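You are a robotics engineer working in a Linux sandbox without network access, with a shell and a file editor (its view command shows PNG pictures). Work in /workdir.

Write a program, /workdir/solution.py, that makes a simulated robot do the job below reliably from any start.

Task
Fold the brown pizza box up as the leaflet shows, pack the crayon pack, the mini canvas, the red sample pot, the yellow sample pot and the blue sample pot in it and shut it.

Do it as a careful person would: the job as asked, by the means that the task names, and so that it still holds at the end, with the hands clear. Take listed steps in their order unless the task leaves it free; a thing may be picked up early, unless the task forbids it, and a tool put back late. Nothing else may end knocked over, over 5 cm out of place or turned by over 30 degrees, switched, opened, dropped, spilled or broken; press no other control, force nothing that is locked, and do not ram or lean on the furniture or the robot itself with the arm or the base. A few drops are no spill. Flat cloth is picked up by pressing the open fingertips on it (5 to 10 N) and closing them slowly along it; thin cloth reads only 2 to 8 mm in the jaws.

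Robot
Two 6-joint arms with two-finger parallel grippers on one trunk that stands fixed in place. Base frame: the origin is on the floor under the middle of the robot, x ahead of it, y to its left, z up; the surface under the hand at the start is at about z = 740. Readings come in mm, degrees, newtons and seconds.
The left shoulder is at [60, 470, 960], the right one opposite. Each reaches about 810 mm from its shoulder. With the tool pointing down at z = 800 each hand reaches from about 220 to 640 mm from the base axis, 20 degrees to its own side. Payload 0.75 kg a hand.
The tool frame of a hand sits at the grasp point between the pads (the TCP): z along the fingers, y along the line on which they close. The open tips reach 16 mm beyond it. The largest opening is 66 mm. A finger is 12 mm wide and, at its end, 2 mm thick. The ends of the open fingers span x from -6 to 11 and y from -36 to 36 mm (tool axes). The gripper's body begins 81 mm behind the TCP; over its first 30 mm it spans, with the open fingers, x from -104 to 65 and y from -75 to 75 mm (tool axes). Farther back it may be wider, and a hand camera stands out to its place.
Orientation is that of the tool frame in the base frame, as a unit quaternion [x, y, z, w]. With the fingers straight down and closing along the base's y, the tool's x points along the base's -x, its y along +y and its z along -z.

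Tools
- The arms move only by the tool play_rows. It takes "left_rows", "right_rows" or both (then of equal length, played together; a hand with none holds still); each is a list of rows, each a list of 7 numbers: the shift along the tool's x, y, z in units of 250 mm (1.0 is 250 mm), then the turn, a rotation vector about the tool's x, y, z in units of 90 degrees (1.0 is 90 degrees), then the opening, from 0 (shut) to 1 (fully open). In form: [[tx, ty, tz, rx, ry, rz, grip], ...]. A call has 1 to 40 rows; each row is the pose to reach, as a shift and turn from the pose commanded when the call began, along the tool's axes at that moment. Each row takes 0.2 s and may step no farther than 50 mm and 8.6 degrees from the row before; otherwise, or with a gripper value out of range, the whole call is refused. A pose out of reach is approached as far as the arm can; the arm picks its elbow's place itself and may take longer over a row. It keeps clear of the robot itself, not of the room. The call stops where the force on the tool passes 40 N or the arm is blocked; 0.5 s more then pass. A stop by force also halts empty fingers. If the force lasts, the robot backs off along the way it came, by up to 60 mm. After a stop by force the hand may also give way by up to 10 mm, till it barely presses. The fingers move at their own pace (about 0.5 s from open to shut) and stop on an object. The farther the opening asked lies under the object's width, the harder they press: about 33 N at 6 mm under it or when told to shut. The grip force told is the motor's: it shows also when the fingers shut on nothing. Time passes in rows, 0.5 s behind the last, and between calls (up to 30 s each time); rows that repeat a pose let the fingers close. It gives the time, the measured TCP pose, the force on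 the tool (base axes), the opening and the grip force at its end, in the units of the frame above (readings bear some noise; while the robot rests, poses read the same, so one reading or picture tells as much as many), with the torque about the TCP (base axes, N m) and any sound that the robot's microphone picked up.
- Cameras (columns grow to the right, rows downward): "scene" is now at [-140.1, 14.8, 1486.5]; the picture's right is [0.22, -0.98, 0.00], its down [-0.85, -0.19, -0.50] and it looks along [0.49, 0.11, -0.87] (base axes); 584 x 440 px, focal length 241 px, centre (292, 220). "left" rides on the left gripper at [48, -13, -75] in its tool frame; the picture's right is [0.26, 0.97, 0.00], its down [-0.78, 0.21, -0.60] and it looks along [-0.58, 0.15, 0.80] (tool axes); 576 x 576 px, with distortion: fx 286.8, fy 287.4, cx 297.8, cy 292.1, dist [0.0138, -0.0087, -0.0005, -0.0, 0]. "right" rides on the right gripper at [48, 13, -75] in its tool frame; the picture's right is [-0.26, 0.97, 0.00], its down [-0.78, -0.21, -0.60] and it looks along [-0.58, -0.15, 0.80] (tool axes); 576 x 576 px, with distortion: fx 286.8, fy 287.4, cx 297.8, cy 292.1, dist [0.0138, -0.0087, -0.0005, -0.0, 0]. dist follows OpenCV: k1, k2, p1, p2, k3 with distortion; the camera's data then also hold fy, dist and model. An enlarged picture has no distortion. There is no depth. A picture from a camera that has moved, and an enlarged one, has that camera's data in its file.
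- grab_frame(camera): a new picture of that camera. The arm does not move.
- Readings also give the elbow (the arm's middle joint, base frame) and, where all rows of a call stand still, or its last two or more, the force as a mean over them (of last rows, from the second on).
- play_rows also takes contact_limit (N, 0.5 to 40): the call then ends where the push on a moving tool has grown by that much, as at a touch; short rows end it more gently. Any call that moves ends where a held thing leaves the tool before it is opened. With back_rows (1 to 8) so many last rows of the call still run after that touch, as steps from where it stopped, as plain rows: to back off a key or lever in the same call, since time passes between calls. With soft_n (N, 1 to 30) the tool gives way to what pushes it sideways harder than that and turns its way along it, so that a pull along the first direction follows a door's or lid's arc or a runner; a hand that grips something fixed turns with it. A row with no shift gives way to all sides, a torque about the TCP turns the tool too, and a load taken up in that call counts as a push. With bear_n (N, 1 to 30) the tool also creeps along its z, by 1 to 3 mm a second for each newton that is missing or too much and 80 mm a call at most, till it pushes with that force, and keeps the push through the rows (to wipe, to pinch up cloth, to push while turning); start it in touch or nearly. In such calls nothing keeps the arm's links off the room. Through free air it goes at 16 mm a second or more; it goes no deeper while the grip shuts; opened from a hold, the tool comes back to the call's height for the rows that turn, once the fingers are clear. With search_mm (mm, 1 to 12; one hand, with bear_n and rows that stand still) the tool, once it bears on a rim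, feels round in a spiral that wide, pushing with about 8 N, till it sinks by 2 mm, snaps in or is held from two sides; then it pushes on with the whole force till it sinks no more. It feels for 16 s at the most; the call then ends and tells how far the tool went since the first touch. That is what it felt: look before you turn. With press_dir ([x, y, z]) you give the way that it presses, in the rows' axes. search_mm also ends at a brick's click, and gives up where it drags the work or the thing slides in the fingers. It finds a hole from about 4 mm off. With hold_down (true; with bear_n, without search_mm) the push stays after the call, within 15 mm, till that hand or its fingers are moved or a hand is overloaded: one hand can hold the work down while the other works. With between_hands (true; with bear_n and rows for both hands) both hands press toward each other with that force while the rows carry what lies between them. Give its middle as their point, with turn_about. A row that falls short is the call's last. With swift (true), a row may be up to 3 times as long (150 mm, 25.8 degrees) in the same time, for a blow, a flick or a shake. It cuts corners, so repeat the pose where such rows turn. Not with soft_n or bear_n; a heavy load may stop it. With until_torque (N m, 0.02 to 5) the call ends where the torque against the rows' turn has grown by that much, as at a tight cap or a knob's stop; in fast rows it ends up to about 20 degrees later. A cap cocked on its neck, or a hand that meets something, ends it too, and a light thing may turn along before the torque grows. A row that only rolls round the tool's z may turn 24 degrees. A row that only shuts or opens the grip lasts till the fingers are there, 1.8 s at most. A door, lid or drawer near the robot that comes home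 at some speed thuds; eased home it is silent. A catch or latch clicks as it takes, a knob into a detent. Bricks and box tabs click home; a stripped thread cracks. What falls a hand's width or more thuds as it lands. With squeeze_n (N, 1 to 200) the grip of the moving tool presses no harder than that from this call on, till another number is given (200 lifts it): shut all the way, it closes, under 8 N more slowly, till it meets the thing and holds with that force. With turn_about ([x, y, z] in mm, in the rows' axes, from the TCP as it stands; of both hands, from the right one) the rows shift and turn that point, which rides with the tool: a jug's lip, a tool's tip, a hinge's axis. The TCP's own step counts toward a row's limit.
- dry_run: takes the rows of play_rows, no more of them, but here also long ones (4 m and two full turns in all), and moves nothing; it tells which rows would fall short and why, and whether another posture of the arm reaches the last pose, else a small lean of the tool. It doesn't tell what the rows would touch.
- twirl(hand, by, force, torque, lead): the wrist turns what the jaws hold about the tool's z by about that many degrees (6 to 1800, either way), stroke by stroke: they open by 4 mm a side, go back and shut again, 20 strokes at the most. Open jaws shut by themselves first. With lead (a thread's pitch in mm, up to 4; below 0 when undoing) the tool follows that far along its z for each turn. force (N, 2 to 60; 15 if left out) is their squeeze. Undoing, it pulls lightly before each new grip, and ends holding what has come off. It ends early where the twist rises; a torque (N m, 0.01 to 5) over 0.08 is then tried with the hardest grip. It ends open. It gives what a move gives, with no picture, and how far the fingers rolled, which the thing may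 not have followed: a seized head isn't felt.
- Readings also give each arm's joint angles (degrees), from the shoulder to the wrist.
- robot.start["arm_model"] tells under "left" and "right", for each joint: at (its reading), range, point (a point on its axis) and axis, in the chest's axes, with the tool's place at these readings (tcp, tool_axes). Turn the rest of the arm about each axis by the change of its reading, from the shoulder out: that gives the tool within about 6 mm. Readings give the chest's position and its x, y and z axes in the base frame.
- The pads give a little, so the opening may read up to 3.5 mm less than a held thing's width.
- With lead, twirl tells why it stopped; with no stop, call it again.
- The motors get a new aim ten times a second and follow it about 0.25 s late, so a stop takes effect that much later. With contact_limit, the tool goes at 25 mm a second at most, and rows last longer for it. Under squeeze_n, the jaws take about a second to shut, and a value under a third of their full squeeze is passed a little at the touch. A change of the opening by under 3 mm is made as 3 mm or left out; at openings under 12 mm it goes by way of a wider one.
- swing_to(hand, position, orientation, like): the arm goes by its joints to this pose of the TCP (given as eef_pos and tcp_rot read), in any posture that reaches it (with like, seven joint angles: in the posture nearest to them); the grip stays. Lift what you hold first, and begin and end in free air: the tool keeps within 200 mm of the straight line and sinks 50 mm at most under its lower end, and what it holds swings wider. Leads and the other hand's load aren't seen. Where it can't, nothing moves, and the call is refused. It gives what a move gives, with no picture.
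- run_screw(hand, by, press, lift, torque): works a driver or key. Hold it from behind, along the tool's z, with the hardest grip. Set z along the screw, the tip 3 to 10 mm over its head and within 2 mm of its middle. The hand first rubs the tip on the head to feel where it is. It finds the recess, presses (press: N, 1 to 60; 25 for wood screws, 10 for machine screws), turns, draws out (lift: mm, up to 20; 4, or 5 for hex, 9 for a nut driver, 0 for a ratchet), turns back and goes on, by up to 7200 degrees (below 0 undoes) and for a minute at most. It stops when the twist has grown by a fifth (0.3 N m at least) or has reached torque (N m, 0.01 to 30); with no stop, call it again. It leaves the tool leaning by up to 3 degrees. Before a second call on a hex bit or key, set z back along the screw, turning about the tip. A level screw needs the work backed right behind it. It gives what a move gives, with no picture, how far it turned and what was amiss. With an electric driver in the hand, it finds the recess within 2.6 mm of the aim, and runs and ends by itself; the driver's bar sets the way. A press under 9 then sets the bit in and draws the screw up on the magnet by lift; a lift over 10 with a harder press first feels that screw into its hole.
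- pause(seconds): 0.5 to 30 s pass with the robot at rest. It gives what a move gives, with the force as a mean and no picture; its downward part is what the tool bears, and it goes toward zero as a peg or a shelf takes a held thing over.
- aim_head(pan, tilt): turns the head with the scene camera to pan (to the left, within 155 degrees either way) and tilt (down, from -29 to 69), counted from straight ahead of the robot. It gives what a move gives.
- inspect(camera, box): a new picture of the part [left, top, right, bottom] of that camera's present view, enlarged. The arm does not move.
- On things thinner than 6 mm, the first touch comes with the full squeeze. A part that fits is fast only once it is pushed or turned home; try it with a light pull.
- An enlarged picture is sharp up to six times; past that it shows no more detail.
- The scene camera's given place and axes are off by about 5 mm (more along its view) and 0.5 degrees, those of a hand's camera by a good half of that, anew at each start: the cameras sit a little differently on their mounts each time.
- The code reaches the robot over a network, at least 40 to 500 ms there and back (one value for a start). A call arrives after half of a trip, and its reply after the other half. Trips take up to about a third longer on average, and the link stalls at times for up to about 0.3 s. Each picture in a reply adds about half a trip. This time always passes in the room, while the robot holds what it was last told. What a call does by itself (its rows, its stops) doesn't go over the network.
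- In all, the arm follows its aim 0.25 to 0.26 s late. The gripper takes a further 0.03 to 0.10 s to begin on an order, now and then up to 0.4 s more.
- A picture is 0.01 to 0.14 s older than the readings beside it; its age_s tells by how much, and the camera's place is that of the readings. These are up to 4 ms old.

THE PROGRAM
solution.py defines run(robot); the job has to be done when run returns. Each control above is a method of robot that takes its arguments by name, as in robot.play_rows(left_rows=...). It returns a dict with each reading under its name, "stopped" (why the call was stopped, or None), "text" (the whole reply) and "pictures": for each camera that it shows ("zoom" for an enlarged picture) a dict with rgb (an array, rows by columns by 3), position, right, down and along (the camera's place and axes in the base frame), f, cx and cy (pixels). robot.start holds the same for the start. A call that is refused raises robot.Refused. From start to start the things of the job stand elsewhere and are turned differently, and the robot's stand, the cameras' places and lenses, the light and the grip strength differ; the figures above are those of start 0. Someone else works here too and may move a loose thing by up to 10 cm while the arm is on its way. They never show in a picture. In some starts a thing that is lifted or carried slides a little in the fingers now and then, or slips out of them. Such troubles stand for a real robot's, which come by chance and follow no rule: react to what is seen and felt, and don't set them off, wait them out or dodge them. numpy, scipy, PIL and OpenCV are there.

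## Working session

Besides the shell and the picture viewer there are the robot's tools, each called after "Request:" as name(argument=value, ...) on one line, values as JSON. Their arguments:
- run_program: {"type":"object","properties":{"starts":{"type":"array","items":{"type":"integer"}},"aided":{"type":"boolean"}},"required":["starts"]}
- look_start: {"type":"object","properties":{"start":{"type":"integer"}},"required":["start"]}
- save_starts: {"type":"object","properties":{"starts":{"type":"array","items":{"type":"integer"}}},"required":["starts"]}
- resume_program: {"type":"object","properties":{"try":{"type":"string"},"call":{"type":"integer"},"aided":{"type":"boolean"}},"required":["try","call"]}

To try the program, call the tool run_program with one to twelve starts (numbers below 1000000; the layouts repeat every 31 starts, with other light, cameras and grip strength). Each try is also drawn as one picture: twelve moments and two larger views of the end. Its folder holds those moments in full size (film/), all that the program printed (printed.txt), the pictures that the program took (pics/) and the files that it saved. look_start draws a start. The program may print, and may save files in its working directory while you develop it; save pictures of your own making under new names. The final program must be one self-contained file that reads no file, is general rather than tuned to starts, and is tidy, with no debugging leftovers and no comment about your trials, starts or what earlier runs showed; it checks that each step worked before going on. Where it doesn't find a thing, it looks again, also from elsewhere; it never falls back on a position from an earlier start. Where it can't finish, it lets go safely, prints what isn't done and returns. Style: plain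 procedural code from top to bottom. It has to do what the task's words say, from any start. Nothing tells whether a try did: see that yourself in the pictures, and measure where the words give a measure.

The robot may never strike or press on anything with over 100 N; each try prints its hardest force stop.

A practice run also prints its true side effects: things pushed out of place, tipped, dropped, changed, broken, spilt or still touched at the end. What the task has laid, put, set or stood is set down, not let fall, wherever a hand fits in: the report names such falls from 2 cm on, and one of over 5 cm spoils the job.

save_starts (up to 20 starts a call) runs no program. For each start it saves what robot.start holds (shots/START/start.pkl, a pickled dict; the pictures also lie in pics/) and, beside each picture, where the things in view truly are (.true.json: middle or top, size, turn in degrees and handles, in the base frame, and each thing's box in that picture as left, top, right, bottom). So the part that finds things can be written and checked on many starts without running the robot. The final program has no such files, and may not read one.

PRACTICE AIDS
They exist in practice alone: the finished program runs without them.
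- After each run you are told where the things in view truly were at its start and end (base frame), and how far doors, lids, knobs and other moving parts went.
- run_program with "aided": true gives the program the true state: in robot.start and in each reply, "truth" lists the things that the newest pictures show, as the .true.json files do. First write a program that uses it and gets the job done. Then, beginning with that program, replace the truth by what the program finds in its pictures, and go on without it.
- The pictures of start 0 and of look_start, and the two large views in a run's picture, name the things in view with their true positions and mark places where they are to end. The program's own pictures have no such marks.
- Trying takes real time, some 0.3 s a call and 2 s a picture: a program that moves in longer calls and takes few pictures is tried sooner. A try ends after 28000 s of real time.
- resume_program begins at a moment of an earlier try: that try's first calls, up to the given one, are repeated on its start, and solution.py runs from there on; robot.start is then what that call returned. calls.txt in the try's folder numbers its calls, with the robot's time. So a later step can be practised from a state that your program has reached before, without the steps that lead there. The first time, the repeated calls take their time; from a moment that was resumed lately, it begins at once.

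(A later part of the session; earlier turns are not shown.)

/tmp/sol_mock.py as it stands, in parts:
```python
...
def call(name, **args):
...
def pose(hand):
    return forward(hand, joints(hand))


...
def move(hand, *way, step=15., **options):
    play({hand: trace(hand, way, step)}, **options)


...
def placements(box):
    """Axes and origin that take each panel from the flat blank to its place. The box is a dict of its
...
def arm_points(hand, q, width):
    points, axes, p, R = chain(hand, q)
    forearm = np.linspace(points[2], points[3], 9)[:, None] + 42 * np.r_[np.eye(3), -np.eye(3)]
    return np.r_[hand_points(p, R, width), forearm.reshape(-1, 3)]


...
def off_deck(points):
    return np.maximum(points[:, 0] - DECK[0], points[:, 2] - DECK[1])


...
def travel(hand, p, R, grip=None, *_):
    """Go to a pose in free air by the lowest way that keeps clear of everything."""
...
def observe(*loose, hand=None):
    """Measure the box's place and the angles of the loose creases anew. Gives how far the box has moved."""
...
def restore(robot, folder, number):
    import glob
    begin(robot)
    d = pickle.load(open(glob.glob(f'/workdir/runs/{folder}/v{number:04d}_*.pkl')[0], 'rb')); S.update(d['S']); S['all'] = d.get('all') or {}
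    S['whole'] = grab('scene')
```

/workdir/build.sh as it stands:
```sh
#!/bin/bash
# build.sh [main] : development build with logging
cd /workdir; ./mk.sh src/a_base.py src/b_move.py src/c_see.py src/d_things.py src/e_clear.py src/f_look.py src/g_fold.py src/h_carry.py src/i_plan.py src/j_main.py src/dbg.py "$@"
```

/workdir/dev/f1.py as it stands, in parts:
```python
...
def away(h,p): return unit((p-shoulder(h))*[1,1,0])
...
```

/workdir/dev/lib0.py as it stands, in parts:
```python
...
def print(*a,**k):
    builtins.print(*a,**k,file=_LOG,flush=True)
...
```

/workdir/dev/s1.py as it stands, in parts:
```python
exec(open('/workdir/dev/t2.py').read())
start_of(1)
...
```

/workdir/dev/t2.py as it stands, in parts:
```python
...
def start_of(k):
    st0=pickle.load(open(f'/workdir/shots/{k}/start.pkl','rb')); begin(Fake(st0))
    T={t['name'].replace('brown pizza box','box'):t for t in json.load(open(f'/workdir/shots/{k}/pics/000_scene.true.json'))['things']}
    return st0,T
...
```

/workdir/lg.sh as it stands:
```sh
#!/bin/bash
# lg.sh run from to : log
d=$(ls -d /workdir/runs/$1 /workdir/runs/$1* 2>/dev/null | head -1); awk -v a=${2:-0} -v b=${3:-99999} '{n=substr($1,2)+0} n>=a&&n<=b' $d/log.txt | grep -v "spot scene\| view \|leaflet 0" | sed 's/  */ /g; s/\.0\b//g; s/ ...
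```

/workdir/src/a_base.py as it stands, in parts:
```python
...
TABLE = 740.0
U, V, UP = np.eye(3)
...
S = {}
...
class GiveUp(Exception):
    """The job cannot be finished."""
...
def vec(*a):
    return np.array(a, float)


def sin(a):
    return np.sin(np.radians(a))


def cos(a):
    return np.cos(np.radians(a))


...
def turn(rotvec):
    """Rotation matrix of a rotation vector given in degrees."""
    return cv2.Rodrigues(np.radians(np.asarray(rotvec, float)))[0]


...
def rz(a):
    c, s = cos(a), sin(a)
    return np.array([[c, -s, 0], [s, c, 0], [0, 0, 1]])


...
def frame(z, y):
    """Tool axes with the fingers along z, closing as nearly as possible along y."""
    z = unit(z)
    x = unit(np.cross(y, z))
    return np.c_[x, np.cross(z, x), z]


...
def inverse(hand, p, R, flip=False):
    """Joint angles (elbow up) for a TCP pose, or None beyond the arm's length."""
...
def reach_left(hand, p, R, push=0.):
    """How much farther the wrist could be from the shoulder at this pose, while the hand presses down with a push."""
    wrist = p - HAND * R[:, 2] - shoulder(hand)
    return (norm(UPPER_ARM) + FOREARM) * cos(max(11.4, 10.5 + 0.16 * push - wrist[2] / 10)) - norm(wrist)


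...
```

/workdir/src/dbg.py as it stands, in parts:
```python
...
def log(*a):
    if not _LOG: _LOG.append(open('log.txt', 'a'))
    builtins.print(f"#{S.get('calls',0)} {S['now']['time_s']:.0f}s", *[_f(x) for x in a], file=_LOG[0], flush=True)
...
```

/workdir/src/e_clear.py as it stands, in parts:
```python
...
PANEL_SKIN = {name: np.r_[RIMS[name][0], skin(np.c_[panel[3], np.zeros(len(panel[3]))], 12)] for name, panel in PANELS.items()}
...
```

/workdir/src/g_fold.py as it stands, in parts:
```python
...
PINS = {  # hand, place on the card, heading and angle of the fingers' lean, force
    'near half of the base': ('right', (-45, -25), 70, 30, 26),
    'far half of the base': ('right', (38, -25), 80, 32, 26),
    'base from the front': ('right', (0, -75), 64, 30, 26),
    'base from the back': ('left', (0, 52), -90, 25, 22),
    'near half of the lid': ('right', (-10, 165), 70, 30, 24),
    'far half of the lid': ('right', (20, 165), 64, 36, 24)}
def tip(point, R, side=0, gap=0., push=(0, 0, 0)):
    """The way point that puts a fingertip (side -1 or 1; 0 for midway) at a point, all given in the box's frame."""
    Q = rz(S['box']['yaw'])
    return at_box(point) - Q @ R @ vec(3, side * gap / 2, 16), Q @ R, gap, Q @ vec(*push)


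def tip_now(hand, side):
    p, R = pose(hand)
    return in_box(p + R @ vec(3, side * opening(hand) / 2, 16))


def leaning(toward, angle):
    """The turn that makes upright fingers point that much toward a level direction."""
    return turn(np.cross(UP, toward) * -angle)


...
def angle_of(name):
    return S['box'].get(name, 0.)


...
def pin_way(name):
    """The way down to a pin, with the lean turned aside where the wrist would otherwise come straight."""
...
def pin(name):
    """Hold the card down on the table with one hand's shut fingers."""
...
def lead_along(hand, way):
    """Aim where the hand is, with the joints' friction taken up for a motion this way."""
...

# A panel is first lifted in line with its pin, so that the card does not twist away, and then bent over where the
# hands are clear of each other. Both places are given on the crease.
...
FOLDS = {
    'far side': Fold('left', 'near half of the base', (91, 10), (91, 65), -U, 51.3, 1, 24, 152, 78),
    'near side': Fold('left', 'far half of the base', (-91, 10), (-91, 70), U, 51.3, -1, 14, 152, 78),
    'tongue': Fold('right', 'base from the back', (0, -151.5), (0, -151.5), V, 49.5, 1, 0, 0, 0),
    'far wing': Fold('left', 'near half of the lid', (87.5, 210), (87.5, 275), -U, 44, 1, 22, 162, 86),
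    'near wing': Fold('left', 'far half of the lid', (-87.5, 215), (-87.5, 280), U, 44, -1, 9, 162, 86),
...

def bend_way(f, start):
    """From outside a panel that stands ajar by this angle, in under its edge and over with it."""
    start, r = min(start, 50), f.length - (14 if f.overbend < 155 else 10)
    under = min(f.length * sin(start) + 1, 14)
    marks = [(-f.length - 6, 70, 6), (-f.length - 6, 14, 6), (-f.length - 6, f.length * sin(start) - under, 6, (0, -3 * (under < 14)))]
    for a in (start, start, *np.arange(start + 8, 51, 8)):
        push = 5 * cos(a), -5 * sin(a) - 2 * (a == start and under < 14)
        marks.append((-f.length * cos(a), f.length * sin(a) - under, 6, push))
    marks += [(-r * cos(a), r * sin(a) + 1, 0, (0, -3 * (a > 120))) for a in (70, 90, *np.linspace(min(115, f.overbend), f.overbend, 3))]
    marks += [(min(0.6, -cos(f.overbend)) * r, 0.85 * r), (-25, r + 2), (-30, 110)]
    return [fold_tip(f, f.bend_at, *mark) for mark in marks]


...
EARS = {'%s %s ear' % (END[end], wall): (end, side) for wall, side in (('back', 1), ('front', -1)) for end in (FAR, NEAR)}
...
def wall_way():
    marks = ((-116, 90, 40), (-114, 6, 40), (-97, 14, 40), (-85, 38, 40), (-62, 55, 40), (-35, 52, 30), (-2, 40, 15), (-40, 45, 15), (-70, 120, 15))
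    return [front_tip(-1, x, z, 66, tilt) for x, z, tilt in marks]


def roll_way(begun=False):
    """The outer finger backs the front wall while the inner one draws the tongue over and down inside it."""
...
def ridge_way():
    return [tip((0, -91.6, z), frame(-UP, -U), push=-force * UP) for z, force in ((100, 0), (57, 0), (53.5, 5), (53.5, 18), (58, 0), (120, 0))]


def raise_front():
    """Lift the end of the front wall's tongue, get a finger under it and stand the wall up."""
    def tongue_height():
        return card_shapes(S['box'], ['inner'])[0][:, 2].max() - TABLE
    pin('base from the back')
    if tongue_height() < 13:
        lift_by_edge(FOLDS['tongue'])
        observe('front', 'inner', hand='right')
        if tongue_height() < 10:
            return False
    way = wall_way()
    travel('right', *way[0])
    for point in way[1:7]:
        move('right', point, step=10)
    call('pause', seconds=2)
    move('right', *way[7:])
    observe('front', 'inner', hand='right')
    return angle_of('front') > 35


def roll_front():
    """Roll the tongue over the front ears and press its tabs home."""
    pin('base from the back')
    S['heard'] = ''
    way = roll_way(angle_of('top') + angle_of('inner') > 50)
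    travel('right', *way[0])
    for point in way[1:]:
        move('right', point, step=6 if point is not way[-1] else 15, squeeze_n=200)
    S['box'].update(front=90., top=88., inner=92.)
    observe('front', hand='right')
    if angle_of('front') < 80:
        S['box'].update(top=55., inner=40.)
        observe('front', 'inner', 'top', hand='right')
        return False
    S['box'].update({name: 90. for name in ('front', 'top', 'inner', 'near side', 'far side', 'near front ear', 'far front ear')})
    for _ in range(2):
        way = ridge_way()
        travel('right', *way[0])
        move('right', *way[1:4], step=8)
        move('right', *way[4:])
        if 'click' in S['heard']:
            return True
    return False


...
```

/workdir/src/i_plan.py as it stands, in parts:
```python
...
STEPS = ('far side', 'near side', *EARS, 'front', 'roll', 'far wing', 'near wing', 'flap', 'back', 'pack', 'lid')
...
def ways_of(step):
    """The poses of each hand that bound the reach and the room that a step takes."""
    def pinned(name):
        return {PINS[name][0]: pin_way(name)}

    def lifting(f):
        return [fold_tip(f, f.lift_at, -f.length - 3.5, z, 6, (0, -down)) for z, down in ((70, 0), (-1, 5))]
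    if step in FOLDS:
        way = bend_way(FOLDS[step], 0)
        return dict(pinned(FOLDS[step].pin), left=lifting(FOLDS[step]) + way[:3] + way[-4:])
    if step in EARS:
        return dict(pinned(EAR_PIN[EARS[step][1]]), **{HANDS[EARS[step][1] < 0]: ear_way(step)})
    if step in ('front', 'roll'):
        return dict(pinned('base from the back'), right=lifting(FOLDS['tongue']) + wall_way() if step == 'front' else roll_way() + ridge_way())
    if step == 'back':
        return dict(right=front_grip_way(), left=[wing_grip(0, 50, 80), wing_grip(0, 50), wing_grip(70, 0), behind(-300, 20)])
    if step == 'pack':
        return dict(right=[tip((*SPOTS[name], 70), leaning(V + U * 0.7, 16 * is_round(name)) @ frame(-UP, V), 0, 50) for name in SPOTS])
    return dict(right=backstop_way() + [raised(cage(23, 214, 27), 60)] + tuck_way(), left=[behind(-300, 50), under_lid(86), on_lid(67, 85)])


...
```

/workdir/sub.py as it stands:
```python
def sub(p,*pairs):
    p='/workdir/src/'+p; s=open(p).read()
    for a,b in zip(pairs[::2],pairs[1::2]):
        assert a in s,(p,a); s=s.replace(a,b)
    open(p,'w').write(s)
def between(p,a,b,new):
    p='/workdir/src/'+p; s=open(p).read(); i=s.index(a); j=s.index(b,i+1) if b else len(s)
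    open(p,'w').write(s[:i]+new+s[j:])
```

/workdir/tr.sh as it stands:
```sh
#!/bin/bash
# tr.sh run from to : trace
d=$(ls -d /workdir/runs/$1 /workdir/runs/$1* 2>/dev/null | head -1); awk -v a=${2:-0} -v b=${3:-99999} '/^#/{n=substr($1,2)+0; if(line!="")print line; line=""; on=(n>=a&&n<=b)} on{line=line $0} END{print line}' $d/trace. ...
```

```bash
cd /workdir; W=400 ./lg.sh 079 0 999 | grep -v see | cut -d' ' -f3-; python3 -c "
import cv2,numpy as np
a=[cv2.imread(f'runs/079_start4/z_{t}.png') for t in 'ab']; cv2.imwrite('pics/b.png',(255*(np.hstack(a)/255)**.7).astype(np.uint8))"
```

```text
VAR 6 14 7.5 1 [-140.8 14.2 1.4] [0.1 0.2 0.1 -0.2] [0.1 0.2 0 -0.2] [0.1 0.5 0.2 -0.2] [0.1 0.5 0.3 -0.2] [0.1 0.7 0.1 -0.2] [0.1 0.8 -0.7 1.4] [0 11.7 -0.9 9.8] [0 11.4 -0.9 11.7] [0 12.4 -0.5 15.8]
VAR 6 14 7.5 0 [-140.2 12.1 1.1] [0 11.5 1 15.5]
VAR 3 14 7.5 0 [-140 12 1.1] [1.3 12 0.8 16.2]
VAR 10 14 7.5 0 [-139.6 13.1 1.4] [14.5 1.4 0 12.1]
VAR 6 4 7.5 0 [-139.8 14.3 0.6] [11.3 2 0.9 11.5]
VAR 6 22 7.5 0 [-139.6 12.3 2.3] [12.7 1.4 0.8 11]
VAR 6 14 11 0 [-138.9 16.1 1.5] [0 16.3 0.9 16.9]
VAR 6 14 7.5 2 [-138.3 14.5 1.3] [0 11.5 0.1 15.7]
```

View /workdir/pics/b.png

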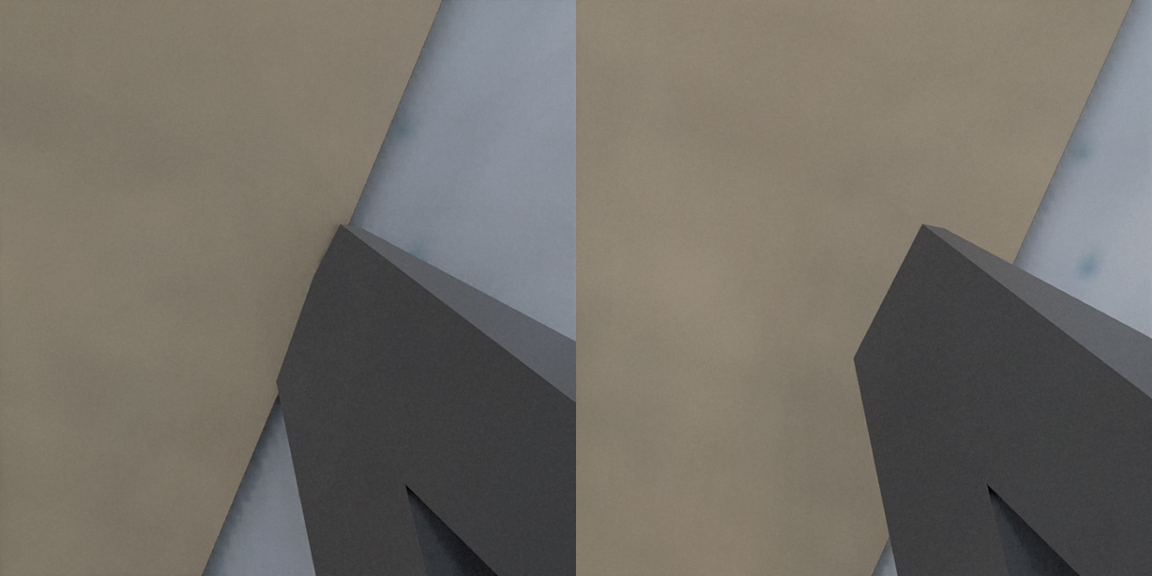

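```bash
cd /workdir; cat > dev/r.py <<'EOF'
def fold_tip(f, at, x, z, lean=0., push=(0, 0)):
    R = turn(np.cross(V, f.inward) * S['psi']) @ leaning(f.inward, lean) @ leaning(-V, f.skew) @ frame(-UP, f.inner_finger * f.inward)
    return tip(vec(*at, z) + x * f.inward, R, -f.inner_finger, 66, push[0] * f.inward + push[1] * UP)
def run(robot):
    restore(robot, '078_start4', 89); S['psi'] = 0
    f = FOLDS['near side']; Q, outer = rz(S['box']['yaw']), -f.inner_finger
    travel(f.hand, *fold_tip(f, f.lift_at, -f.length - 3.5, 70, 6))
    for k, (lean, skew, N, psi) in enumerate(((6,14,7.5,6),(6,14,7.5,12),(6,14,7.5,-6),(6,14,7.5,20),(6,14,5,12),(3,14,7.5,12),(10,14,7.5,12),(6,4,7.5,12),(6,4,7.5,-12),(6,22,7.5,12),(6,14,7.5,0),(6,14,4,12),(6,14,7.5,6),(6,14,7.5,12))):
        f = f._replace(skew=skew); S['psi'] = psi
        move(f.hand, *[fold_tip(f, f.lift_at, -f.length - 4.5, z, lean, (0, -down)) for z, down in ((12, 0), (4, 0), (-1, 4))], step=10)
        felt = [tip_now(f.hand, outer)]
        for _ in range(4):
            lead_along(f.hand, Q @ f.inward)
            move(f.hand, pose(f.hand) + (66, Q @ (9.5 * f.inward - 5 * UP)), step=3)
            felt.append(tip_now(f.hand, outer))
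            if (felt[-1] - felt[-2]) @ f.inward < 0.6: break
        lead_along(f.hand, Q @ f.inward)
        R = Q.T @ pose(f.hand)[1]
        way = [tip(felt[-1], R, outer, 66, N * f.inward - 6 * UP)] * 2
        for a in (5, 14):
            push = N * (cos(a) * f.inward - sin(a) * UP) + 1.5 * (sin(a) * f.inward + cos(a) * UP)
            way.append(tip(felt[-1] + f.length * ((1 - cos(a)) * f.inward + sin(a) * UP), R, outer, 66, push))
        move(f.hand, *way, step=12, rest=False)
        a = S['all']['box left side']['now']; d = tip_now(f.hand, outer) - felt[-1]
        log('VAR', lean, skew, N, psi, len(felt), felt[-1], a, d, 'slip', d[2] - 51.3 * sin(a))
        move(f.hand, fold_tip(f, f.lift_at, -f.length - 7, 18, 6))
EOF
./build.sh dev/r.py
```

```text
(no output)
```

Request:
resume_program(try="078_start4", call=88, aided=true)

```text
start 4: the program ran to its end; ended at 363 s after 76 calls; force stops 0; side effects: kit box is still touched; picture: runs/080_start4/film.png
truly, at the start (base frame, mm): brown pizza box middle [376.0, 114.0, 741.0], turned -10.0 degrees; crayon pack middle [544.0, -188.0, 748.0], turned -71.0 degrees; brown pizza box inside top [376.0, 115.0, 742.0], turned -10.0 degrees; mini canvas middle [254.0, -206.0, 748.0], turned 119.0 degrees; red sample pot middle [398.0, -209.0, 749.0], turned 78.0 degrees; yellow sample pot middle [680.0, -183.0, 749.0], turned 135.0 degrees; blue sample pot middle [554.0, -91.0, 749.0], turned -137.0 degrees; brown pizza box front wall middle [356.0, -5.0, 741.0], turned to -0.0 degrees (shut 90.0, open 0.0); brown pizza box wall top middle [351.0, -33.0, 741.0], turned to -0.0 degrees (shut 90.0, open 0.0); brown pizza box inner wall middle [346.0, -61.0, 741.0], turned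 to -0.0 degrees (shut 90.0, open 0.0); brown pizza box left front ear middle [241.0, 13.0, 741.0], turned to -0.0 degrees (shut 90.0, open 0.0); brown pizza box left side middle [260.0, 133.0, 741.0], turned to 0.0 degrees (shut 90.0, open 0.0); brown pizza box right front ear middle [471.0, -25.0, 741.0], turned to -0.0 degrees (shut 90.0, open 0.0); brown pizza box right side middle [491.0, 95.0, 741.0], turned to 0.0 degrees (shut 90.0, open 0.0); brown pizza box back wall middle [396.0, 233.0, 741.0], turned to -0.0 degrees (shut 90.0, open 0.0); brown pizza box left back ear middle [280.0, 251.0, 741.0], turned to 0.0 degrees (shut 90.0, open 0.0)
truly, at the end (base frame, mm): brown pizza box middle [391.0, 74.0, 741.0], turned -6.0 degrees; crayon pack middle [544.0, -188.0, 748.0], turned -71.0 degrees; brown pizza box inside top [391.0, 75.0, 742.0], turned -6.0 degrees; mini canvas middle [254.0, -206.0, 748.0], turned 119.0 degrees; red sample pot middle [398.0, -209.0, 749.0], turned 78.0 degrees; yellow sample pot middle [680.0, -183.0, 749.0], turned 135.0 degrees; brown pizza box left side middle [274.0, 86.0, 741.0], turned to 0.0 degrees (shut 90.0, open 0.0); brown pizza box right side middle [483.0, 64.0, 767.0], turned to 85.6 degrees (shut 90.0, open 0.0); brown pizza box front wall middle [378.0, -46.0, 741.0], turned to 0.0 degrees (shut 90.0, open 0.0); brown pizza box right front ear middle [474.0, -57.0, 766.0], turned to -7.3 degrees (shut 90.0, open 0.0); brown pizza box left back ear middle [287.0, 205.0, 741.0], turned to 0.1 degrees (shut 90.0, open 0.0); brown pizza box wall top middle [375.0, -74.0, 741.0], turned to -0.0 degrees (shut 90.0, open 0.0); brown pizza box left front ear middle [262.0, -35.0, 741.0], turned to 0.0 degrees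 (shut 90.0, open 0.0); brown pizza box inner wall middle [372.0, -102.0, 741.0], turned to -0.0 degrees (shut 90.0, open 0.0); brown pizza box back wall middle [403.0, 194.0, 741.0], turned to 0.1 degrees (shut 90.0, open 0.0); brown pizza box right back ear middle [499.0, 183.0, 766.0], turned to -7.2 degrees (shut 90.0, open 0.0)
truly, parts that move: brown pizza box front wall turns from 90 (shut) to 0 (open) degrees: -0 at the start, -0 to -0 on the way, 0 at the end; brown pizza box wall top turns from 90 (shut) to 0 (open) degrees: -0 at the start, -0 to -0 on the way, -0 at the end; brown pizza box inner wall turns from 90 (shut) to 0 (open) degrees: -0 at the start, -0 to -0 on the way, -0 at the end; brown pizza box left front ear turns from 90 (shut) to 0 (open) degrees: -0 at the start, -0 to -0 on the way, 0 at the end; brown pizza box left side turns from 90 (shut) to 0 (open) degrees: 0 at the start, 0 to 12.9 on the way, 0 at the end; brown pizza box right front ear turns from 90 (shut) to 0 (open) degrees: -0 at the start, -7.4 to -0 on the way, -7.3 at the end; brown pizza box right side turns from 90 (shut) to 0 (open) degrees: 0 at the start, 0 to 85.7 on the way, 85.6 at the end; brown pizza box back wall turns from 90 (shut) to 0 (open) degrees: -0 at the start, -0 to 0.1 on the way, 0.1 at the end
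```

```bash
cd /workdir; W=400 ./lg.sh 080 0 999 | grep -v see | cut -d' ' -f3-
```

```text
VAR 6 14 7.5 6 3 [-141.2 13.9 1.4] 12.9 [1.3 0.2 11.5] slip 0.06
VAR 6 14 7.5 12 3 [-141.6 12.2 1.4] 12 [1.3 0.2 10.9] slip 0.26
VAR 6 14 7.5 -6 3 [-140.1 13.5 1.2] 0 [12.8 0.3 16.4] slip 16.4
VAR 6 14 7.5 20 3 [-142.3 11.6 1.1] 11.9 [1.4 0.4 11] slip 0.41
VAR 6 14 5 12 3 [-141.3 12.7 1.5] 0 [6.3 0.6 14.3] slip 14.3
VAR 3 14 7.5 12 3 [-140.8 14.2 1.2] 12.4 [1.1 0.3 11.1] slip 0.07
VAR 10 14 7.5 12 3 [-140.7 13.6 1.5] 11.9 [1.3 0.6 10.6] slip -0.03
VAR 6 4 7.5 12 4 [-139.8 13.1 0.5] 11.8 [1 0.4 10.7] slip 0.25
VAR 6 4 7.5 -12 4 [-140.3 15.3 0.3] 0 [11.4 0.9 15.3] slip 15.3
VAR 6 22 7.5 12 4 [-139.9 12.7 2.4] 12.5 [1.3 0.4 10.8] slip -0.31
VAR 6 14 7.5 0 4 [-138.6 12 1.5] 0.1 [12.1 0.8 15.5] slip 15.4
VAR 6 14 4 12 3 [-139.7 11.2 1.6] 0 [6.7 0.4 14.1] slip 14.1
VAR 6 14 7.5 6 3 [-138.8 12.3 1.3] 12.1 [1.5 0.2 10.8] slip 0.09
VAR 6 14 7.5 12 3 [-139.2 12.6 1.3] 11.1 [1.1 0.2 10.1] slip 0.22
```

```bash
cd /workdir; cat > /tmp/e.py <<'EOF'
exec(open('/workdir/sub.py').read())
sub('g_fold.py',"""    'near half of the lid'""","""    'front of the base': ('left', (35, -62), -90, 30, 26),
    'near half of the lid'""")
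between('g_fold.py','# A panel is first','def bend_way','''# A flat panel is first lifted by a point of its edge that is in line with the pin, so that the card does not twist
# away. The finger presses into the edge with one corner, the one that lies lowest as the hand leans along the edge.
# The panel is then bent over at a point of its crease where the hands are clear of each other.
Fold = collections.namedtuple('Fold', 'hand pin edge into inner_finger corner skew crease inward length overbend least')
FOLDS = {
    'far side': Fold('left', 'near half of the base', (142.3, 10), -U, 1, V, 24, (91, 65), -U, 51.3, 152, 78),
    'near side': Fold('left', 'far half of the base', (-142.3, 10), U, -1, V, 14, (-91, 70), U, 51.3, 152, 78),
    'front': Fold('right', 'front of the base', (-90.5, -132), U, -1, -V, 6, (0, -94.6), V, 52, None, 35),
    'far wing': Fold('left', 'near half of the lid', (131.5, 210), -U, 1, V, 22, (87.5, 275), -U, 44, 162, 86),
    'near wing': Fold('left', 'far half of the lid', (-131.5, 215), U, -1, V, 9, (-87.5, 280), U, 44, 162, 86),
    'flap': Fold('left', 'far half of the lid', (20, 373), -V, -1, -U, 5, (0, 328.8), -V, 44.2, 105, 45)}


def fold_axes(f, lean):
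    return leaning(f.into, lean) @ leaning(-f.corner, f.skew) @ frame(-UP, f.inner_finger * f.into)


def edge_way(f):
    """Down to the table just outside a panel's edge."""
    R = turn(np.cross(f.corner, f.into) * 10) @ fold_axes(f, 8)
    return [tip(vec(*f.edge, z) - 4.5 * f.into, R, -f.inner_finger, 66, -down * UP) for z, down in ((70, 0), (12, 0), (4, 0), (-1, 4))]


def lift_by_edge(f):
    """Feel along the table for a flat panel's edge, press on that and swing it up, so that it stays ajar."""
    Q, outer, edge = rz(S['box']['yaw']), -f.inner_finger, vec(*f.edge, 0)
    travel(f.hand, *edge_way(f)[0])
    move(f.hand, *edge_way(f)[1:], step=10)
    felt, force = [tip_now(f.hand, outer)], 9.5
    for _ in range(5):
        lead_along(f.hand, Q @ f.into)
        move(f.hand, pose(f.hand) + (66, Q @ (force * f.into - 5 * UP)), step=3)
        felt.append(tip_now(f.hand, outer))
        if (felt[-1] - felt[-2]) @ f.into < 0.6:
            if (edge - felt[-1]) @ f.into < 3:
                break
            force += 2
    log('feel', *[vec((p - edge) @ f.into, p[2]).round(1) for p in felt])
    lead_along(f.hand, Q @ f.into)
    R, arm = Q.T @ pose(f.hand)[1], f.inward * ((edge + 6 * f.corner - vec(*f.crease, 0)) @ f.inward)
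    way = [tip(felt[-1], R, outer, 66, 9 * f.into - 6 * UP)] * 2
    for angle in (5, 14, 25, 37, 49, 60)[:6 if f.overbend else 5]:
        swing = turn(np.cross(UP, f.inward) * angle)
        way.append(tip(felt[-1] - arm + swing @ arm, R, outer, 66, swing @ (9 * f.into + 1.5 * UP)))
    move(f.hand, *way, step=12)
    p, R = pose(f.hand)
    move(f.hand, (p + Q @ (8 * UP - 12 * f.into), R), (p + Q @ (40 * UP - 25 * f.into), R))


''')
sub('g_fold.py',"""    return [fold_tip(f, f.bend_at, *mark) for mark in marks]
""","""    return [at(*mark) for mark in marks]
""","""    start, r = min(start, 50)""","""    def at(x, z, lean=0, push=(0, 0)):
        return tip(vec(*f.crease, z) + x * f.inward, fold_axes(f, lean), -f.inner_finger, 66, push[0] * f.inward + push[1] * UP)
    start, r = min(start, 50)""")
between('g_fold.py','def raise_front','def roll_front','''def raise_front():
    """Lift the front wall ajar by its edge, get a finger under its tongue and stand it up."""
    if angle_of('front') < 7:
        pin(FOLDS['front'].pin)
        lift_by_edge(FOLDS['front'])
        observe('front', hand='right')
        if angle_of('front') < 6:
            return False
    pin('base from the back')
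    way = wall_way()
    travel('right', *way[0])
    for point in way[1:7]:
        move('right', point, step=10)
    call('pause', seconds=2)
    move('right', *way[7:])
    observe('front', hand='right')
    return angle_of('front') > FOLDS['front'].least


''')
between('i_plan.py',"\n    def lifting","    if step in EARS","""    if step == 'front':
        return dict(left=pin_way('front of the base') + pin_way('base from the back'), right=edge_way(FOLDS[step]) + wall_way())
    if step in FOLDS:
        way = bend_way(FOLDS[step], 0)
        return dict(pinned(FOLDS[step].pin), left=edge_way(FOLDS[step]) + way[:3] + way[-4:])
""")
between('i_plan.py',"    if step in ('front', 'roll')","    if step == 'back'","""    if step == 'roll':
        return dict(pinned('base from the back'), right=roll_way() + ridge_way())
""")
EOF
python3 /tmp/e.py; ./build.sh; cat > dev/s2.py <<'EOF'
exec(open('/workdir/dev/t2.py').read())
start_of(1)
S['box']=dict(x=385,y=60,yaw=-6,**{n:87. for n in STEPS[:6]})
C=np.concatenate([PANEL_SKIN[n]@R.T+t for n,(R,t) in placements(S['box']).items()]); C=cKDTree(C[C[:,2]>TABLE+5])
for fi in (-1,1):
  f=FOLDS['front']._replace(inner_finger=fi); W=edge_way(f); W.append((W[-1][0]+rz(-6)@vec(0,15,33),)+W[-1][1:])
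  Rr=np.concatenate([arm_points('right',inverse('right',*w[:2]),66) for w in W]); print(fi,[inverse('right',*w[:2]).round() for w in W[-2:]],'card',C.query(Rr)[0].min(),'deck',off_deck(Rr).min())
  for pu,pv,hd,t in ((35,-62,-90,30),(20,-62,-90,30),(35,-62,-100,30),(35,-62,-75,30),(0,-62,-90,30),(35,-50,-90,30),(35,-62,-90,24),(20,-70,-90,36)):
    PINS['x']=('left',(pu,pv),hd,t,26); P=pin_way('x'); L=arm_points('left',inverse('left',*P[2][:2]),0)
    print('  ',pu,pv,hd,t,'hands',cKDTree(Rr).query(L)[0].min().round(),'card',C.query(L)[0].min().round(),'reach',min(reach_left('left',*w[:2],26) for w in P).round())
EOF
python3 dev/s2.py
```

```text
-1 [array([ 60.,  37.,  96.,  -5.,  37., -30.]), array([ 61.,  35.,  92.,  -5.,  44., -30.])] card 4.6198475182614835 deck 40.55979649301315
   35 -62 -90 30 hands 20.0 card 23.0 reach 55.0
   20 -62 -90 30 hands 14.0 card 29.0 reach 66.0
   35 -62 -100 30 hands 21.0 card 15.0 reach 39.0
   35 -62 -75 30 hands 20.0 card 30.0 reach 74.0
   0 -62 -90 30 hands 3.0 card 29.0 reach 81.0
   35 -50 -90 30 hands 29.0 card 21.0 reach 62.0
   35 -62 -90 24 hands 15.0 card 29.0 reach 46.0
   20 -70 -90 36 hands 15.0 card 23.0 reach 68.0
1 [array([ 60.,  37.,  97.,  -5.,  37., 150.]), array([ 61.,  35.,  93.,  -5.,  43., 150.])] card 4.619847518261499 deck 40.89534230802187
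   35 -62 -90 30 hands 23.0 card 23.0 reach 55.0
   20 -62 -90 30 hands 15.0 card 29.0 reach 66.0
   35 -62 -100 30 hands 24.0 card 15.0 reach 39.0
   35 -62 -75 30 hands 21.0 card 30.0 reach 74.0
   0 -62 -90 30 hands 3.0 card 29.0 reach 81.0
   35 -50 -90 30 hands 30.0 card 21.0 reach 62.0
   35 -62 -90 24 hands 15.0 card 29.0 reach 46.0
   20 -70 -90 36 hands 15.0 card 23.0 reach 68.0
```

```bash
cd /workdir; cat > /tmp/e.py <<'EOF'
exec(open('/workdir/sub.py').read())
sub('g_fold.py',"(-90.5, -132), U, -1, -V, 6,","(-90.5, -135), U, -1, -V, 9,","('left', (35, -62), -90, 30, 26)","('left', (35, -57), -82, 30, 26)")
EOF
python3 /tmp/e.py
cat > res.sh <<'EOF'
#!/bin/bash
# res.sh folder number step [last step] : build a program that goes on with the job from a step
cd /workdir; cat > /tmp/res_main.py <<EOT

_insist, _begin, _state = insist, begin, dict(on=False)
def insist(step, *a, **k):
    _state['on'] |= step == '$3'
    if _state['on']: _insist(step, *a, **k)
    if step == '$4': raise GiveUp('enough')
def get_ready():
    restore(S['robot'], '$1', $2)
EOT
./build.sh /tmp/res_main.py; echo "resume $1 call $(($2-1))"
EOF
chmod +x res.sh; ls runs/078_start1/v018*; ./res.sh 078_start1 183 front
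```

```text
runs/078_start1/v0181_zoom.pkl
runs/078_start1/v0182_right.pkl
runs/078_start1/v0183_zoom.pkl
runs/078_start1/v0184_zoom.pkl
resume 078_start1 call 182
```

Request:
resume_program(try="078_start1", call=182, aided=true)

```text
start 1: the program ran to its end; ended at 1182 s after 340 calls; force stops 1, the hardest at 43 N; side effects: none; picture: runs/081_start1/film.png
truly, at the start (base frame, mm): brown pizza box middle [380.0, 59.0, 741.0], turned -8.0 degrees; crayon pack middle [418.0, -220.0, 748.0], turned -6.0 degrees; brown pizza box inside top [380.0, 60.0, 742.0], turned -8.0 degrees; mini canvas middle [317.0, -277.0, 748.0], turned -21.0 degrees; red sample pot middle [566.0, -125.0, 749.0], turned -114.0 degrees; yellow sample pot middle [537.0, -236.0, 749.0], turned -144.0 degrees; blue sample pot middle [608.0, -263.0, 749.0], turned -45.0 degrees; brown pizza box front wall middle [362.0, -61.0, 741.0], turned to -0.0 degrees (shut 90.0, open 0.0); brown pizza box left side middle [264.0, 76.0, 741.0], turned to -0.0 degrees (shut 90.0, open 0.0); brown pizza box wall top middle [358.0, -89.0, 741.0], turned to -0.0 degrees (shut 90.0, open 0.0); brown pizza box left front ear middle [246.0, -44.0, 741.0], turned to -0.0 degrees (shut 90.0, open 0.0); brown pizza box right side middle [495.0, 42.0, 741.0], turned to 0.0 degrees (shut 90.0, open 0.0); brown pizza box inner wall middle [354.0, -116.0, 741.0], turned to -0.0 degrees (shut 90.0, open 0.0); brown pizza box back wall middle [397.0, 178.0, 741.0], turned to -0.0 degrees (shut 90.0, open 0.0); brown pizza box right front ear middle [477.0, -78.0, 741.0], turned to -0.0 degrees (shut 90.0, open 0.0); brown pizza box left back ear middle [282.0, 195.0, 741.0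], turned to 0.0 degrees (shut 90.0, open 0.0)
truly, at the end (base frame, mm): brown pizza box middle [371.0, -54.0, 741.0], turned -6.0 degrees; brown pizza box wall top middle [360.0, -146.0, 793.0], turned to 89.5 degrees (shut 90.0, open 0.0); brown pizza box left front ear middle [299.0, -139.0, 767.0], turned to 89.6 degrees (shut 90.0, open 0.0); brown pizza box front wall middle [360.0, -148.0, 767.0], turned to 89.5 degrees (shut 90.0, open 0.0); brown pizza box inner wall middle [361.0, -143.0, 767.0], turned to 89.7 degrees (shut 90.0, open 0.0); brown pizza box lid flap middle [361.0, -140.0, 765.0], turned to 86.3 degrees (shut 90.0, open 0.0)
truly, parts that move: brown pizza box front wall turns from 90 (shut) to 0 (open) degrees: -0 at the start, -0 to 91.4 on the way, 89.5 at the end; brown pizza box left side turns from 90 (shut) to 0 (open) degrees: -0 at the start, -0 to 146.5 on the way, 89.5 at the end; brown pizza box wall top turns from 90 (shut) to 0 (open) degrees: -0 at the start, -0 to 102.1 on the way, 89.5 at the end; brown pizza box left front ear turns from 90 (shut) to 0 (open) degrees: -0 at the start, -20.3 to 154.7 on the way, 89.6 at the end; brown pizza box right side turns from 90 (shut) to 0 (open) degrees: 0 at the start, 0 to 149.4 on the way, 89.5 at the end; brown pizza box inner wall turns from 90 (shut) to 0 (open) degrees: -0 at the start, -0 to 106.9 on the way, 89.7 at the end; brown pizza box back wall turns from 90 (shut) to 0 (open) degrees: -0 at the start, -0.2 to 90.5 on the way, 88.2 at the end; brown pizza box right front ear turns from 90 (shut) to 0 (open) degrees: -0 at the start, -27.7 to 155.7 on the way, 89.6 at the end
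```

```bash
cd /workdir; X="plan\|pin \|travel" ./lg.sh 081 0 999 | grep -v "see .*\]$" | cut -c1-170
```

```text
#185 429s STEP front
#191 447s STOP stopped in row 17 (left hand): the force on the tool passed its limit at 43 N (the readings are from after the
#193 449s HITCH front stopped in row 17 (left hand): the force on the tool passed its limit at 43 N (the readings are from after the stop); the commanded pose is now the 
#196 452s STEP front
#205 472s feel [-3.7 0.9] [-2.3 0.8] [-2.1 0.9]
#209 477s see [381 63.1 -6] 0.94 [2 4.1 1] {front=(10.3 13.4)}
#227 515s see [384 61.2 -5.7] 0.99 [2 5.2 1.3] {front=(45.2 43.9)}
#228 515s STEP roll
#253 561s see [383.5 59.7 -5.8] 0.89 [2.5 4.7 1.2] {front=(90.1 89.5)}
#255 570s >> heard: click, click
#273 613s dragged (right left) [383.3 59.8 -5.8] [380 -45 -4] [379.3 -44.7 -5]
#274 613s STEP far wing
#285 644s feel [-4.4 2] [-2.5 2] [-1.9 2]
#289 648s see [378.9 -44.3 -4.7] 0.87 [3.9 4.7 1.3] {far wing=(27.7 26.8)}
#299 669s see [378.7 -44.7 -4.9] 0.94 [3.7 4.3 1.1] {far wing=(97.4 99.4)}
#300 669s STEP near wing
#311 698s feel [-5.8 1.2] [-0.7 1.3] [-0.2 1]
#315 702s see [378.8 -44.5 -5] 0.92 [3.8 3.5 1] {near wing=(23.6 27.4)}
#325 723s see [378.9 -44.4 -5] 0.99 [3.9 3.6 1] {near wing=(97.5 97.9)}
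#326 723s STEP flap
#331 737s feel [-6.4 0.1] [-1.8 0.2] [-1.4 0.1]
#335 742s see [378.9 -44.7 -4.9] 0.84 [3.9 3.3 1.1] {flap=(27.4 12.1)}
#345 761s see [378.9 -44.1 -4.9] 0.98 [3.9 3.9 1.1] {flap=(59.7 61)}
#346 761s STEP back
#364 804s see [377.8 -45.2 -5] 0.95 [3.8 3.8 1] {back=(16.6 -0) near wing=(96.4 89.5)}
#372 835s see [377.3 -45.7 -5.1] 0.95 [3.3 4.3 0.9] {back=(22.8 24) lid=(0 -1.5)}
#373 835s STEP back
#388 885s see [377.7 -45.6 -5.1] 0.96 [3.7 3.4 0.9] {back=(25 26.3) lid=(0 -1.5)}
#389 885s STEP back
#404 935s see [376.2 -47.7 -5.2] 0.96 [3.2 4.3 0.8] {back=(26 27.3) lid=(0 -1.5)}
#405 935s STEP pack
#410 950s spot right crayon pack 0.88 [467.8 -267.5] 2.5
#413 957s take crayon pack right height 1.75 width 49 tilt 0 to [346.1 -81 84.8]
#417 969s put r err [0.1 -0.4 0.8] tipz 8.6 F [0 0.5 0.2] g 49
#421 973s spot right crayon pack 0.85 [348 -80.6] 265.7
#422 973s STEP pack
#427 982s spot right mini canvas 0.87 [324.6 -273.9] 341.4
#430 989s take mini canvas right height 0.31 width 50.5 tilt 0 to [345.8 -6.5 84.8]
#434 1000s put r err [-0.2 -0.6 2.4] tipz 8.8 F [0.2 -0.4 -0.3] g 50.5
#438 1005s spot right mini canvas 0.85 [346.5 -6] 265
#439 1005s STEP pack
#444 1012s spot right red sample pot 0.9 [570.6 -116.6] 0
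#447 1019s take red sample pot right height 1.03 width 32.9 tilt 24 to [424.2 -94 84.8]
#451 1029s put r err [-0.4 -0.3 1.6] tipz 10.4 F [-2.2 -3.7 -0.1] g 32.9
#455 1034s spot right red sample pot 0.8 [422.8 -94] 0
#456 1034s STEP pack
#461 1041s spot right yellow sample pot 0.88 [544 -228.6] 0
#464 1048s take yellow sample pot right height -1.12 width 32.9 tilt 0 to [430.8 -44.4 84.8]
#468 1058s put r err [-1.7 1.4 1.4] tipz 6.4 F [-1.8 -2.4 -0.6] g 32.9
#472 1062s spot right yellow sample pot 0.88 [429.9 -41.8] 0
#473 1062s STEP pack
#478 1070s spot right blue sample pot 0.91 [615.4 -254.9] 0
#481 1076s take blue sample pot right height 1.38 width 32.9 tilt 12 to [410.7 -0.5 84.8]
#485 1087s put r err [0.1 0.5 0.4] tipz 8.6 F [-2.6 -3.2 -0.1] g 32.9
#489 1091s spot right blue sample pot 0.9 [410.1 0.6] 0
#489 1091s STEP lid
#491 1094s see [376.3 -47.5 -5.2] 0.97 [3.3 4.5 0.8] {back=(26 27.3) lid=(0 -1.5)}
#502 1129s see [376.2 -46.3 -5.4] 0.9 [3.2 2.7 0.6] {lid=(68 65.9) flap=(60.3 60.4)}
#506 1144s see [375.6 -50.1 -5.4] 0.93 [3.6 2.9 0.6] {lid=(68.4 66)}
#507 1148s tuck r err [0.7 0.3 1.2] tipz 105.7 F [2.6 1.7 0.5] g 53
#508 1151s tuck r err [0.6 1.6 2.6] tipz 101.1 F [-1 -2.9 -0.5] g 42.2
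#509 1153s tuck r err [0.2 2.7 2.1] tipz 86.8 F [1.3 -0.3 -0.5] g 42.2
#510 1155s tuck r err [-0.9 1.1 1] tipz 75 F [-1.7 -1.8 -0.4] g 41.5
#511 1157s tuck r err [-1.3 -1 -1.5] tipz 64.7 F [-0.4 -0.5 0.4] g 38.8
#512 1159s tuck r err [-1 -1 -2] tipz 65.2 F [0.6 0.4 -1.1] g 53.6
#513 1161s tuck r err [-2.1 -0.5 -0.9] tipz 60.9 F [-0.5 0.7 0.7] g 60.5
#514 1163s tuck r err [-1.8 -2.3 -0.9] tipz 50.9 F [-3.9 -2.8 0.9] g 63.5
#519 1170s see [373.8 -51.2 -5.7] 0.95 [2.8 2.8 0.3] {lid=(97.3 93.7)}
#523 1182s see [374.1 -51.4 -5.7] 0.92 [3.1 2.6 0.3] {lid=(97.2 93.7)}
#523 1182s DONE
```

View /workdir/runs/081_start1/film.png

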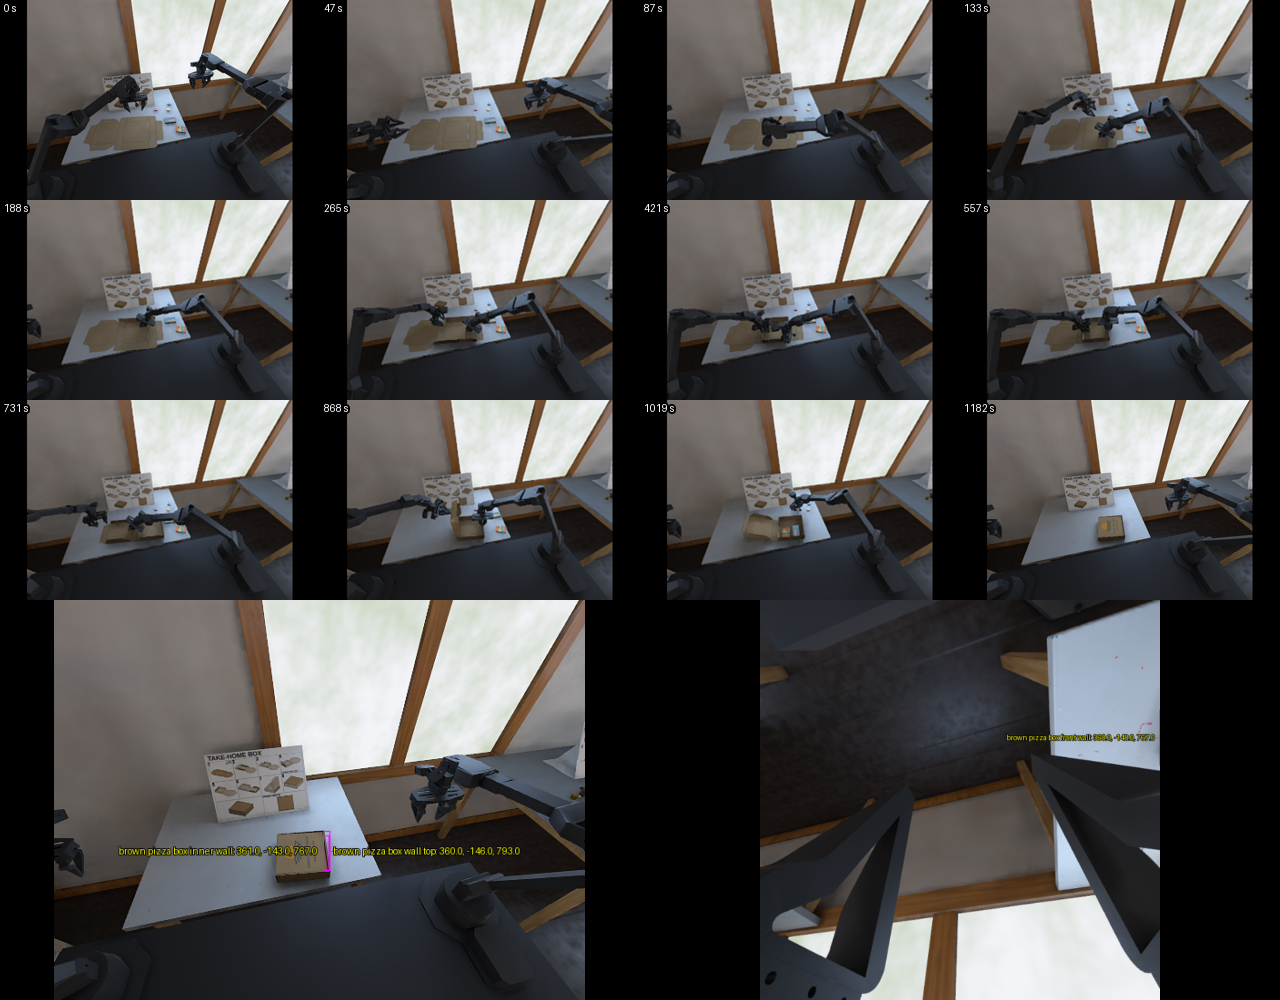

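```bash
cd /workdir; ./tr.sh 081 185 210 | cut -c1-170; ./tr.sh 081 346 388 | cut -c1-190
```

```text
#186 lift_off r tip [-76.8 -102.8 135] err [0.3 0.2 -0.1] F [-1.5 -0.7 -1.3] g 65.7
#187 travel r tip [-34.4 -523 234.4] err [-2.6 -2.1 0.4] F [-1.5 -1.2 -1.6] g 65.7
#188 lift_off {x=378 y=60} l tip [0.5 51.7 80.3] err [0.5 -0.7 -1.4] F [0.7 -0.6 0.1] g 0
#189 travel l tip [38.6 -54.5 71.6] err [0.6 2.1 1.6] F [-3.6 2.2 0] g 0
#191 pin {x=379 y=59} l tip [39.1 -60 6] err [-0 -0.2 0.3] F [2.2 -1.2 -1.1] g 0
#194 lift_off l tip [41.4 -60.3 86] err [2.3 -0.3 0] F [0.9 -0.6 -1.2] g 0
#197 lift_off l tip [37.9 -58.2 136.9] err [-2.2 1 0.6] F [0.8 -0.7 0.2] g 0
#198 travel l tip [38.5 -55.5 68.2] err [0.6 1.1 -1.8] F [-2.7 2.2 0.4] g 0
#200 pin {y=58} l tip [40.8 -57.3 2.3] err [2.8 -0.7 3.3] F [4.5 -3.4 27.1] g 0
#202 travel r tip [-61 -127.8 75.8] err [2.4 -1.4 0.8] F [-1 -1.7 -0.6] g 65.7
#203 lift_by_edge r tip [-62.8 -129.6 6] err [0.6 -3.1 1.9] F [-1 -4.5 7.4] g 65.7
#204 lift_by_edge {y=59} r tip [-61.1 -130.1 5.8] err [1.7 -0.5 -0.2] F [-8.8 2.2 3] g 66
#205 lift_by_edge r tip [-60.7 -130.6 5.6] err [0.4 -0.6 -0.2] F [-11.5 -0.5 3.8] g 66
#206 lift_by_edge {front=40.6} r tip [-60.2 -119.3 37.8] err [0.5 -4.6 -2.8] F [-10.8 -5.1 -1.6] g 66
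#207 lift_by_edge {front=13.4} r tip [-84.9 -120.5 76.2] err [0.3 -1.2 -1.7] F [0.9 -0.7 -0.7] g 65.7
#210 lift_off r tip [-85.2 -120.8 134.7] err [0.1 -0.5 0.4] F [0 1.8 -0.2] g 65.7

#347 lift_off l tip [2.9 325.2 135.6] err [-0.2 0.3 1.5] F [0.2 -1.1 0.2] g 66
#348 travel l tip [-140.9 594.2 235.6] err [-0.3 0.1 1.6] F [-0.2 0.6 -0.9] g 66
#349 lift_off r tip [21 162.8 82.7] err [-1.6 -0.5 1.1] F [0.4 1.3 0.5] g 0
#350 travel r tip [2.3 -91.9 92.2] err [-0.7 0.3 2.2] F [0.7 0.7 -1.4] g 30.1
#352 raise_back r tip [2.6 -92.1 32.2] err [-0.4 0.1 2.2] F [-0.4 0.9 0.5] g 30.1
#353 raise_back r tip [2.8 -91.7 32.2] err [-0.2 0.5 2.2] F [2.7 3 1] g 5.6
#354 raise_back r tip [2.9 -92 32.2] err [-0.1 0.2 2.2] F [3.8 2.3 13.9] g 5.6
#356 travel l tip [-88 304.2 84.4] err [-0.5 -0.6 0.1] F [-1.1 -0.4 0.7] g 49.9
#357 raise_back l tip [-87.1 268.7 14.1] err [0.4 1.4 0.5] F [-0.7 0.3 -0.7] g 49.9
#358 raise_back {near wing=89.9} l tip [-87 268.6 14.3] err [0.5 1.4 0.7] F [-0.6 0.5 0] g 0.9
#359 raise_back {x=374 y=-49 z=742} l tip [-87.4 142.3 170.8] err [0.1 1.5 3.9] F [0.3 -0.7 0.3] g 0.9
#361 raise_back {z=741} l tip [-87.7 247.4 85.4] err [-0.2 0.6 2.8] F [0.8 -0.6 -0.8] g 0.9
#362 raise_back l tip [-87.6 247.5 85.4] err [-0.1 0.7 2.8] F [0.1 -0.7 -0.4] g 49.6
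#363 raise_back l tip [-87.8 251 153.3] err [-0.3 -0.7 0.9] F [-0.6 1.5 -1.3] g 49.6
#365 travel {back=18.2} l tip [0.9 396.5 170.3] err [0.9 -0.1 2.5] F [-0 -0.7 -0.7] g 0
#366 raise_back {lid=8.4} l tip [-1.6 117.2 203.2] err [-1.6 1.3 1.2] F [-2.6 1.6 -1.3] g 0
#368 raise_back {back=24.2}
#369 raise_back l tip [0 408.5 169.6] err [0 1.9 1.8] F [1 0.2 -0.5] g 0
#370 lift_off {lid=-1.5 y=-50} r tip [2.1 -92.2 110.9] err [-0.7 -0 -1.2] F [-0.6 -0.7 -2.3] g 17.4
#371 travel r tip [-53.4 -409 235.6] err [-1.3 2 1.6] F [0.6 0.8 -0.4] g 66
#374 travel l tip [-140.6 595.7 234.9] err [0.2 0.2 0.9] F [1.2 0.3 0.9] g 66
#375 travel r tip [4 -93.8 91.5] err [1 -1.6 1.5] F [0.3 0.2 0] g 30.1
#377 raise_back r tip [3.6 -91.4 31.8] err [0.6 0.8 1.8] F [1.6 3.3 -1] g 30.1
#378 raise_back {y=-49} r tip [3.8 -91.7 31.8] err [0.8 0.5 1.8] F [0.2 0.3 -0.1] g 5.6
#379 raise_back r tip [3.8 -92.2 31.8] err [0.8 -0 1.8] F [2.4 1.9 11.9] g 5.6
#381 travel l tip [-0.9 397.5 168] err [-0.9 0.9 0.2] F [-0.2 0.3 -0.4] g 0
#382 raise_back {lid=7.3} l tip [-1.4 117 204] err [-1.4 1.1 2.1] F [0.1 0.1 -0.1] g 0
#384 raise_back {back=26.9}
#385 raise_back l tip [0.5 407.9 167.2] err [0.5 1.3 -0.6] F [-1.7 0.4 -1.2] g 0
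#386 lift_off {lid=-1.5} r tip [4.5 -92.4 111.3] err [1 0.7 -0.6] F [3.1 2.7 -0.8] g 17.4
#387 travel r tip [-50.9 -408.1 234.3] err [0 3.3 0.3] F [0.9 0.4 0.2] g 65.7
```

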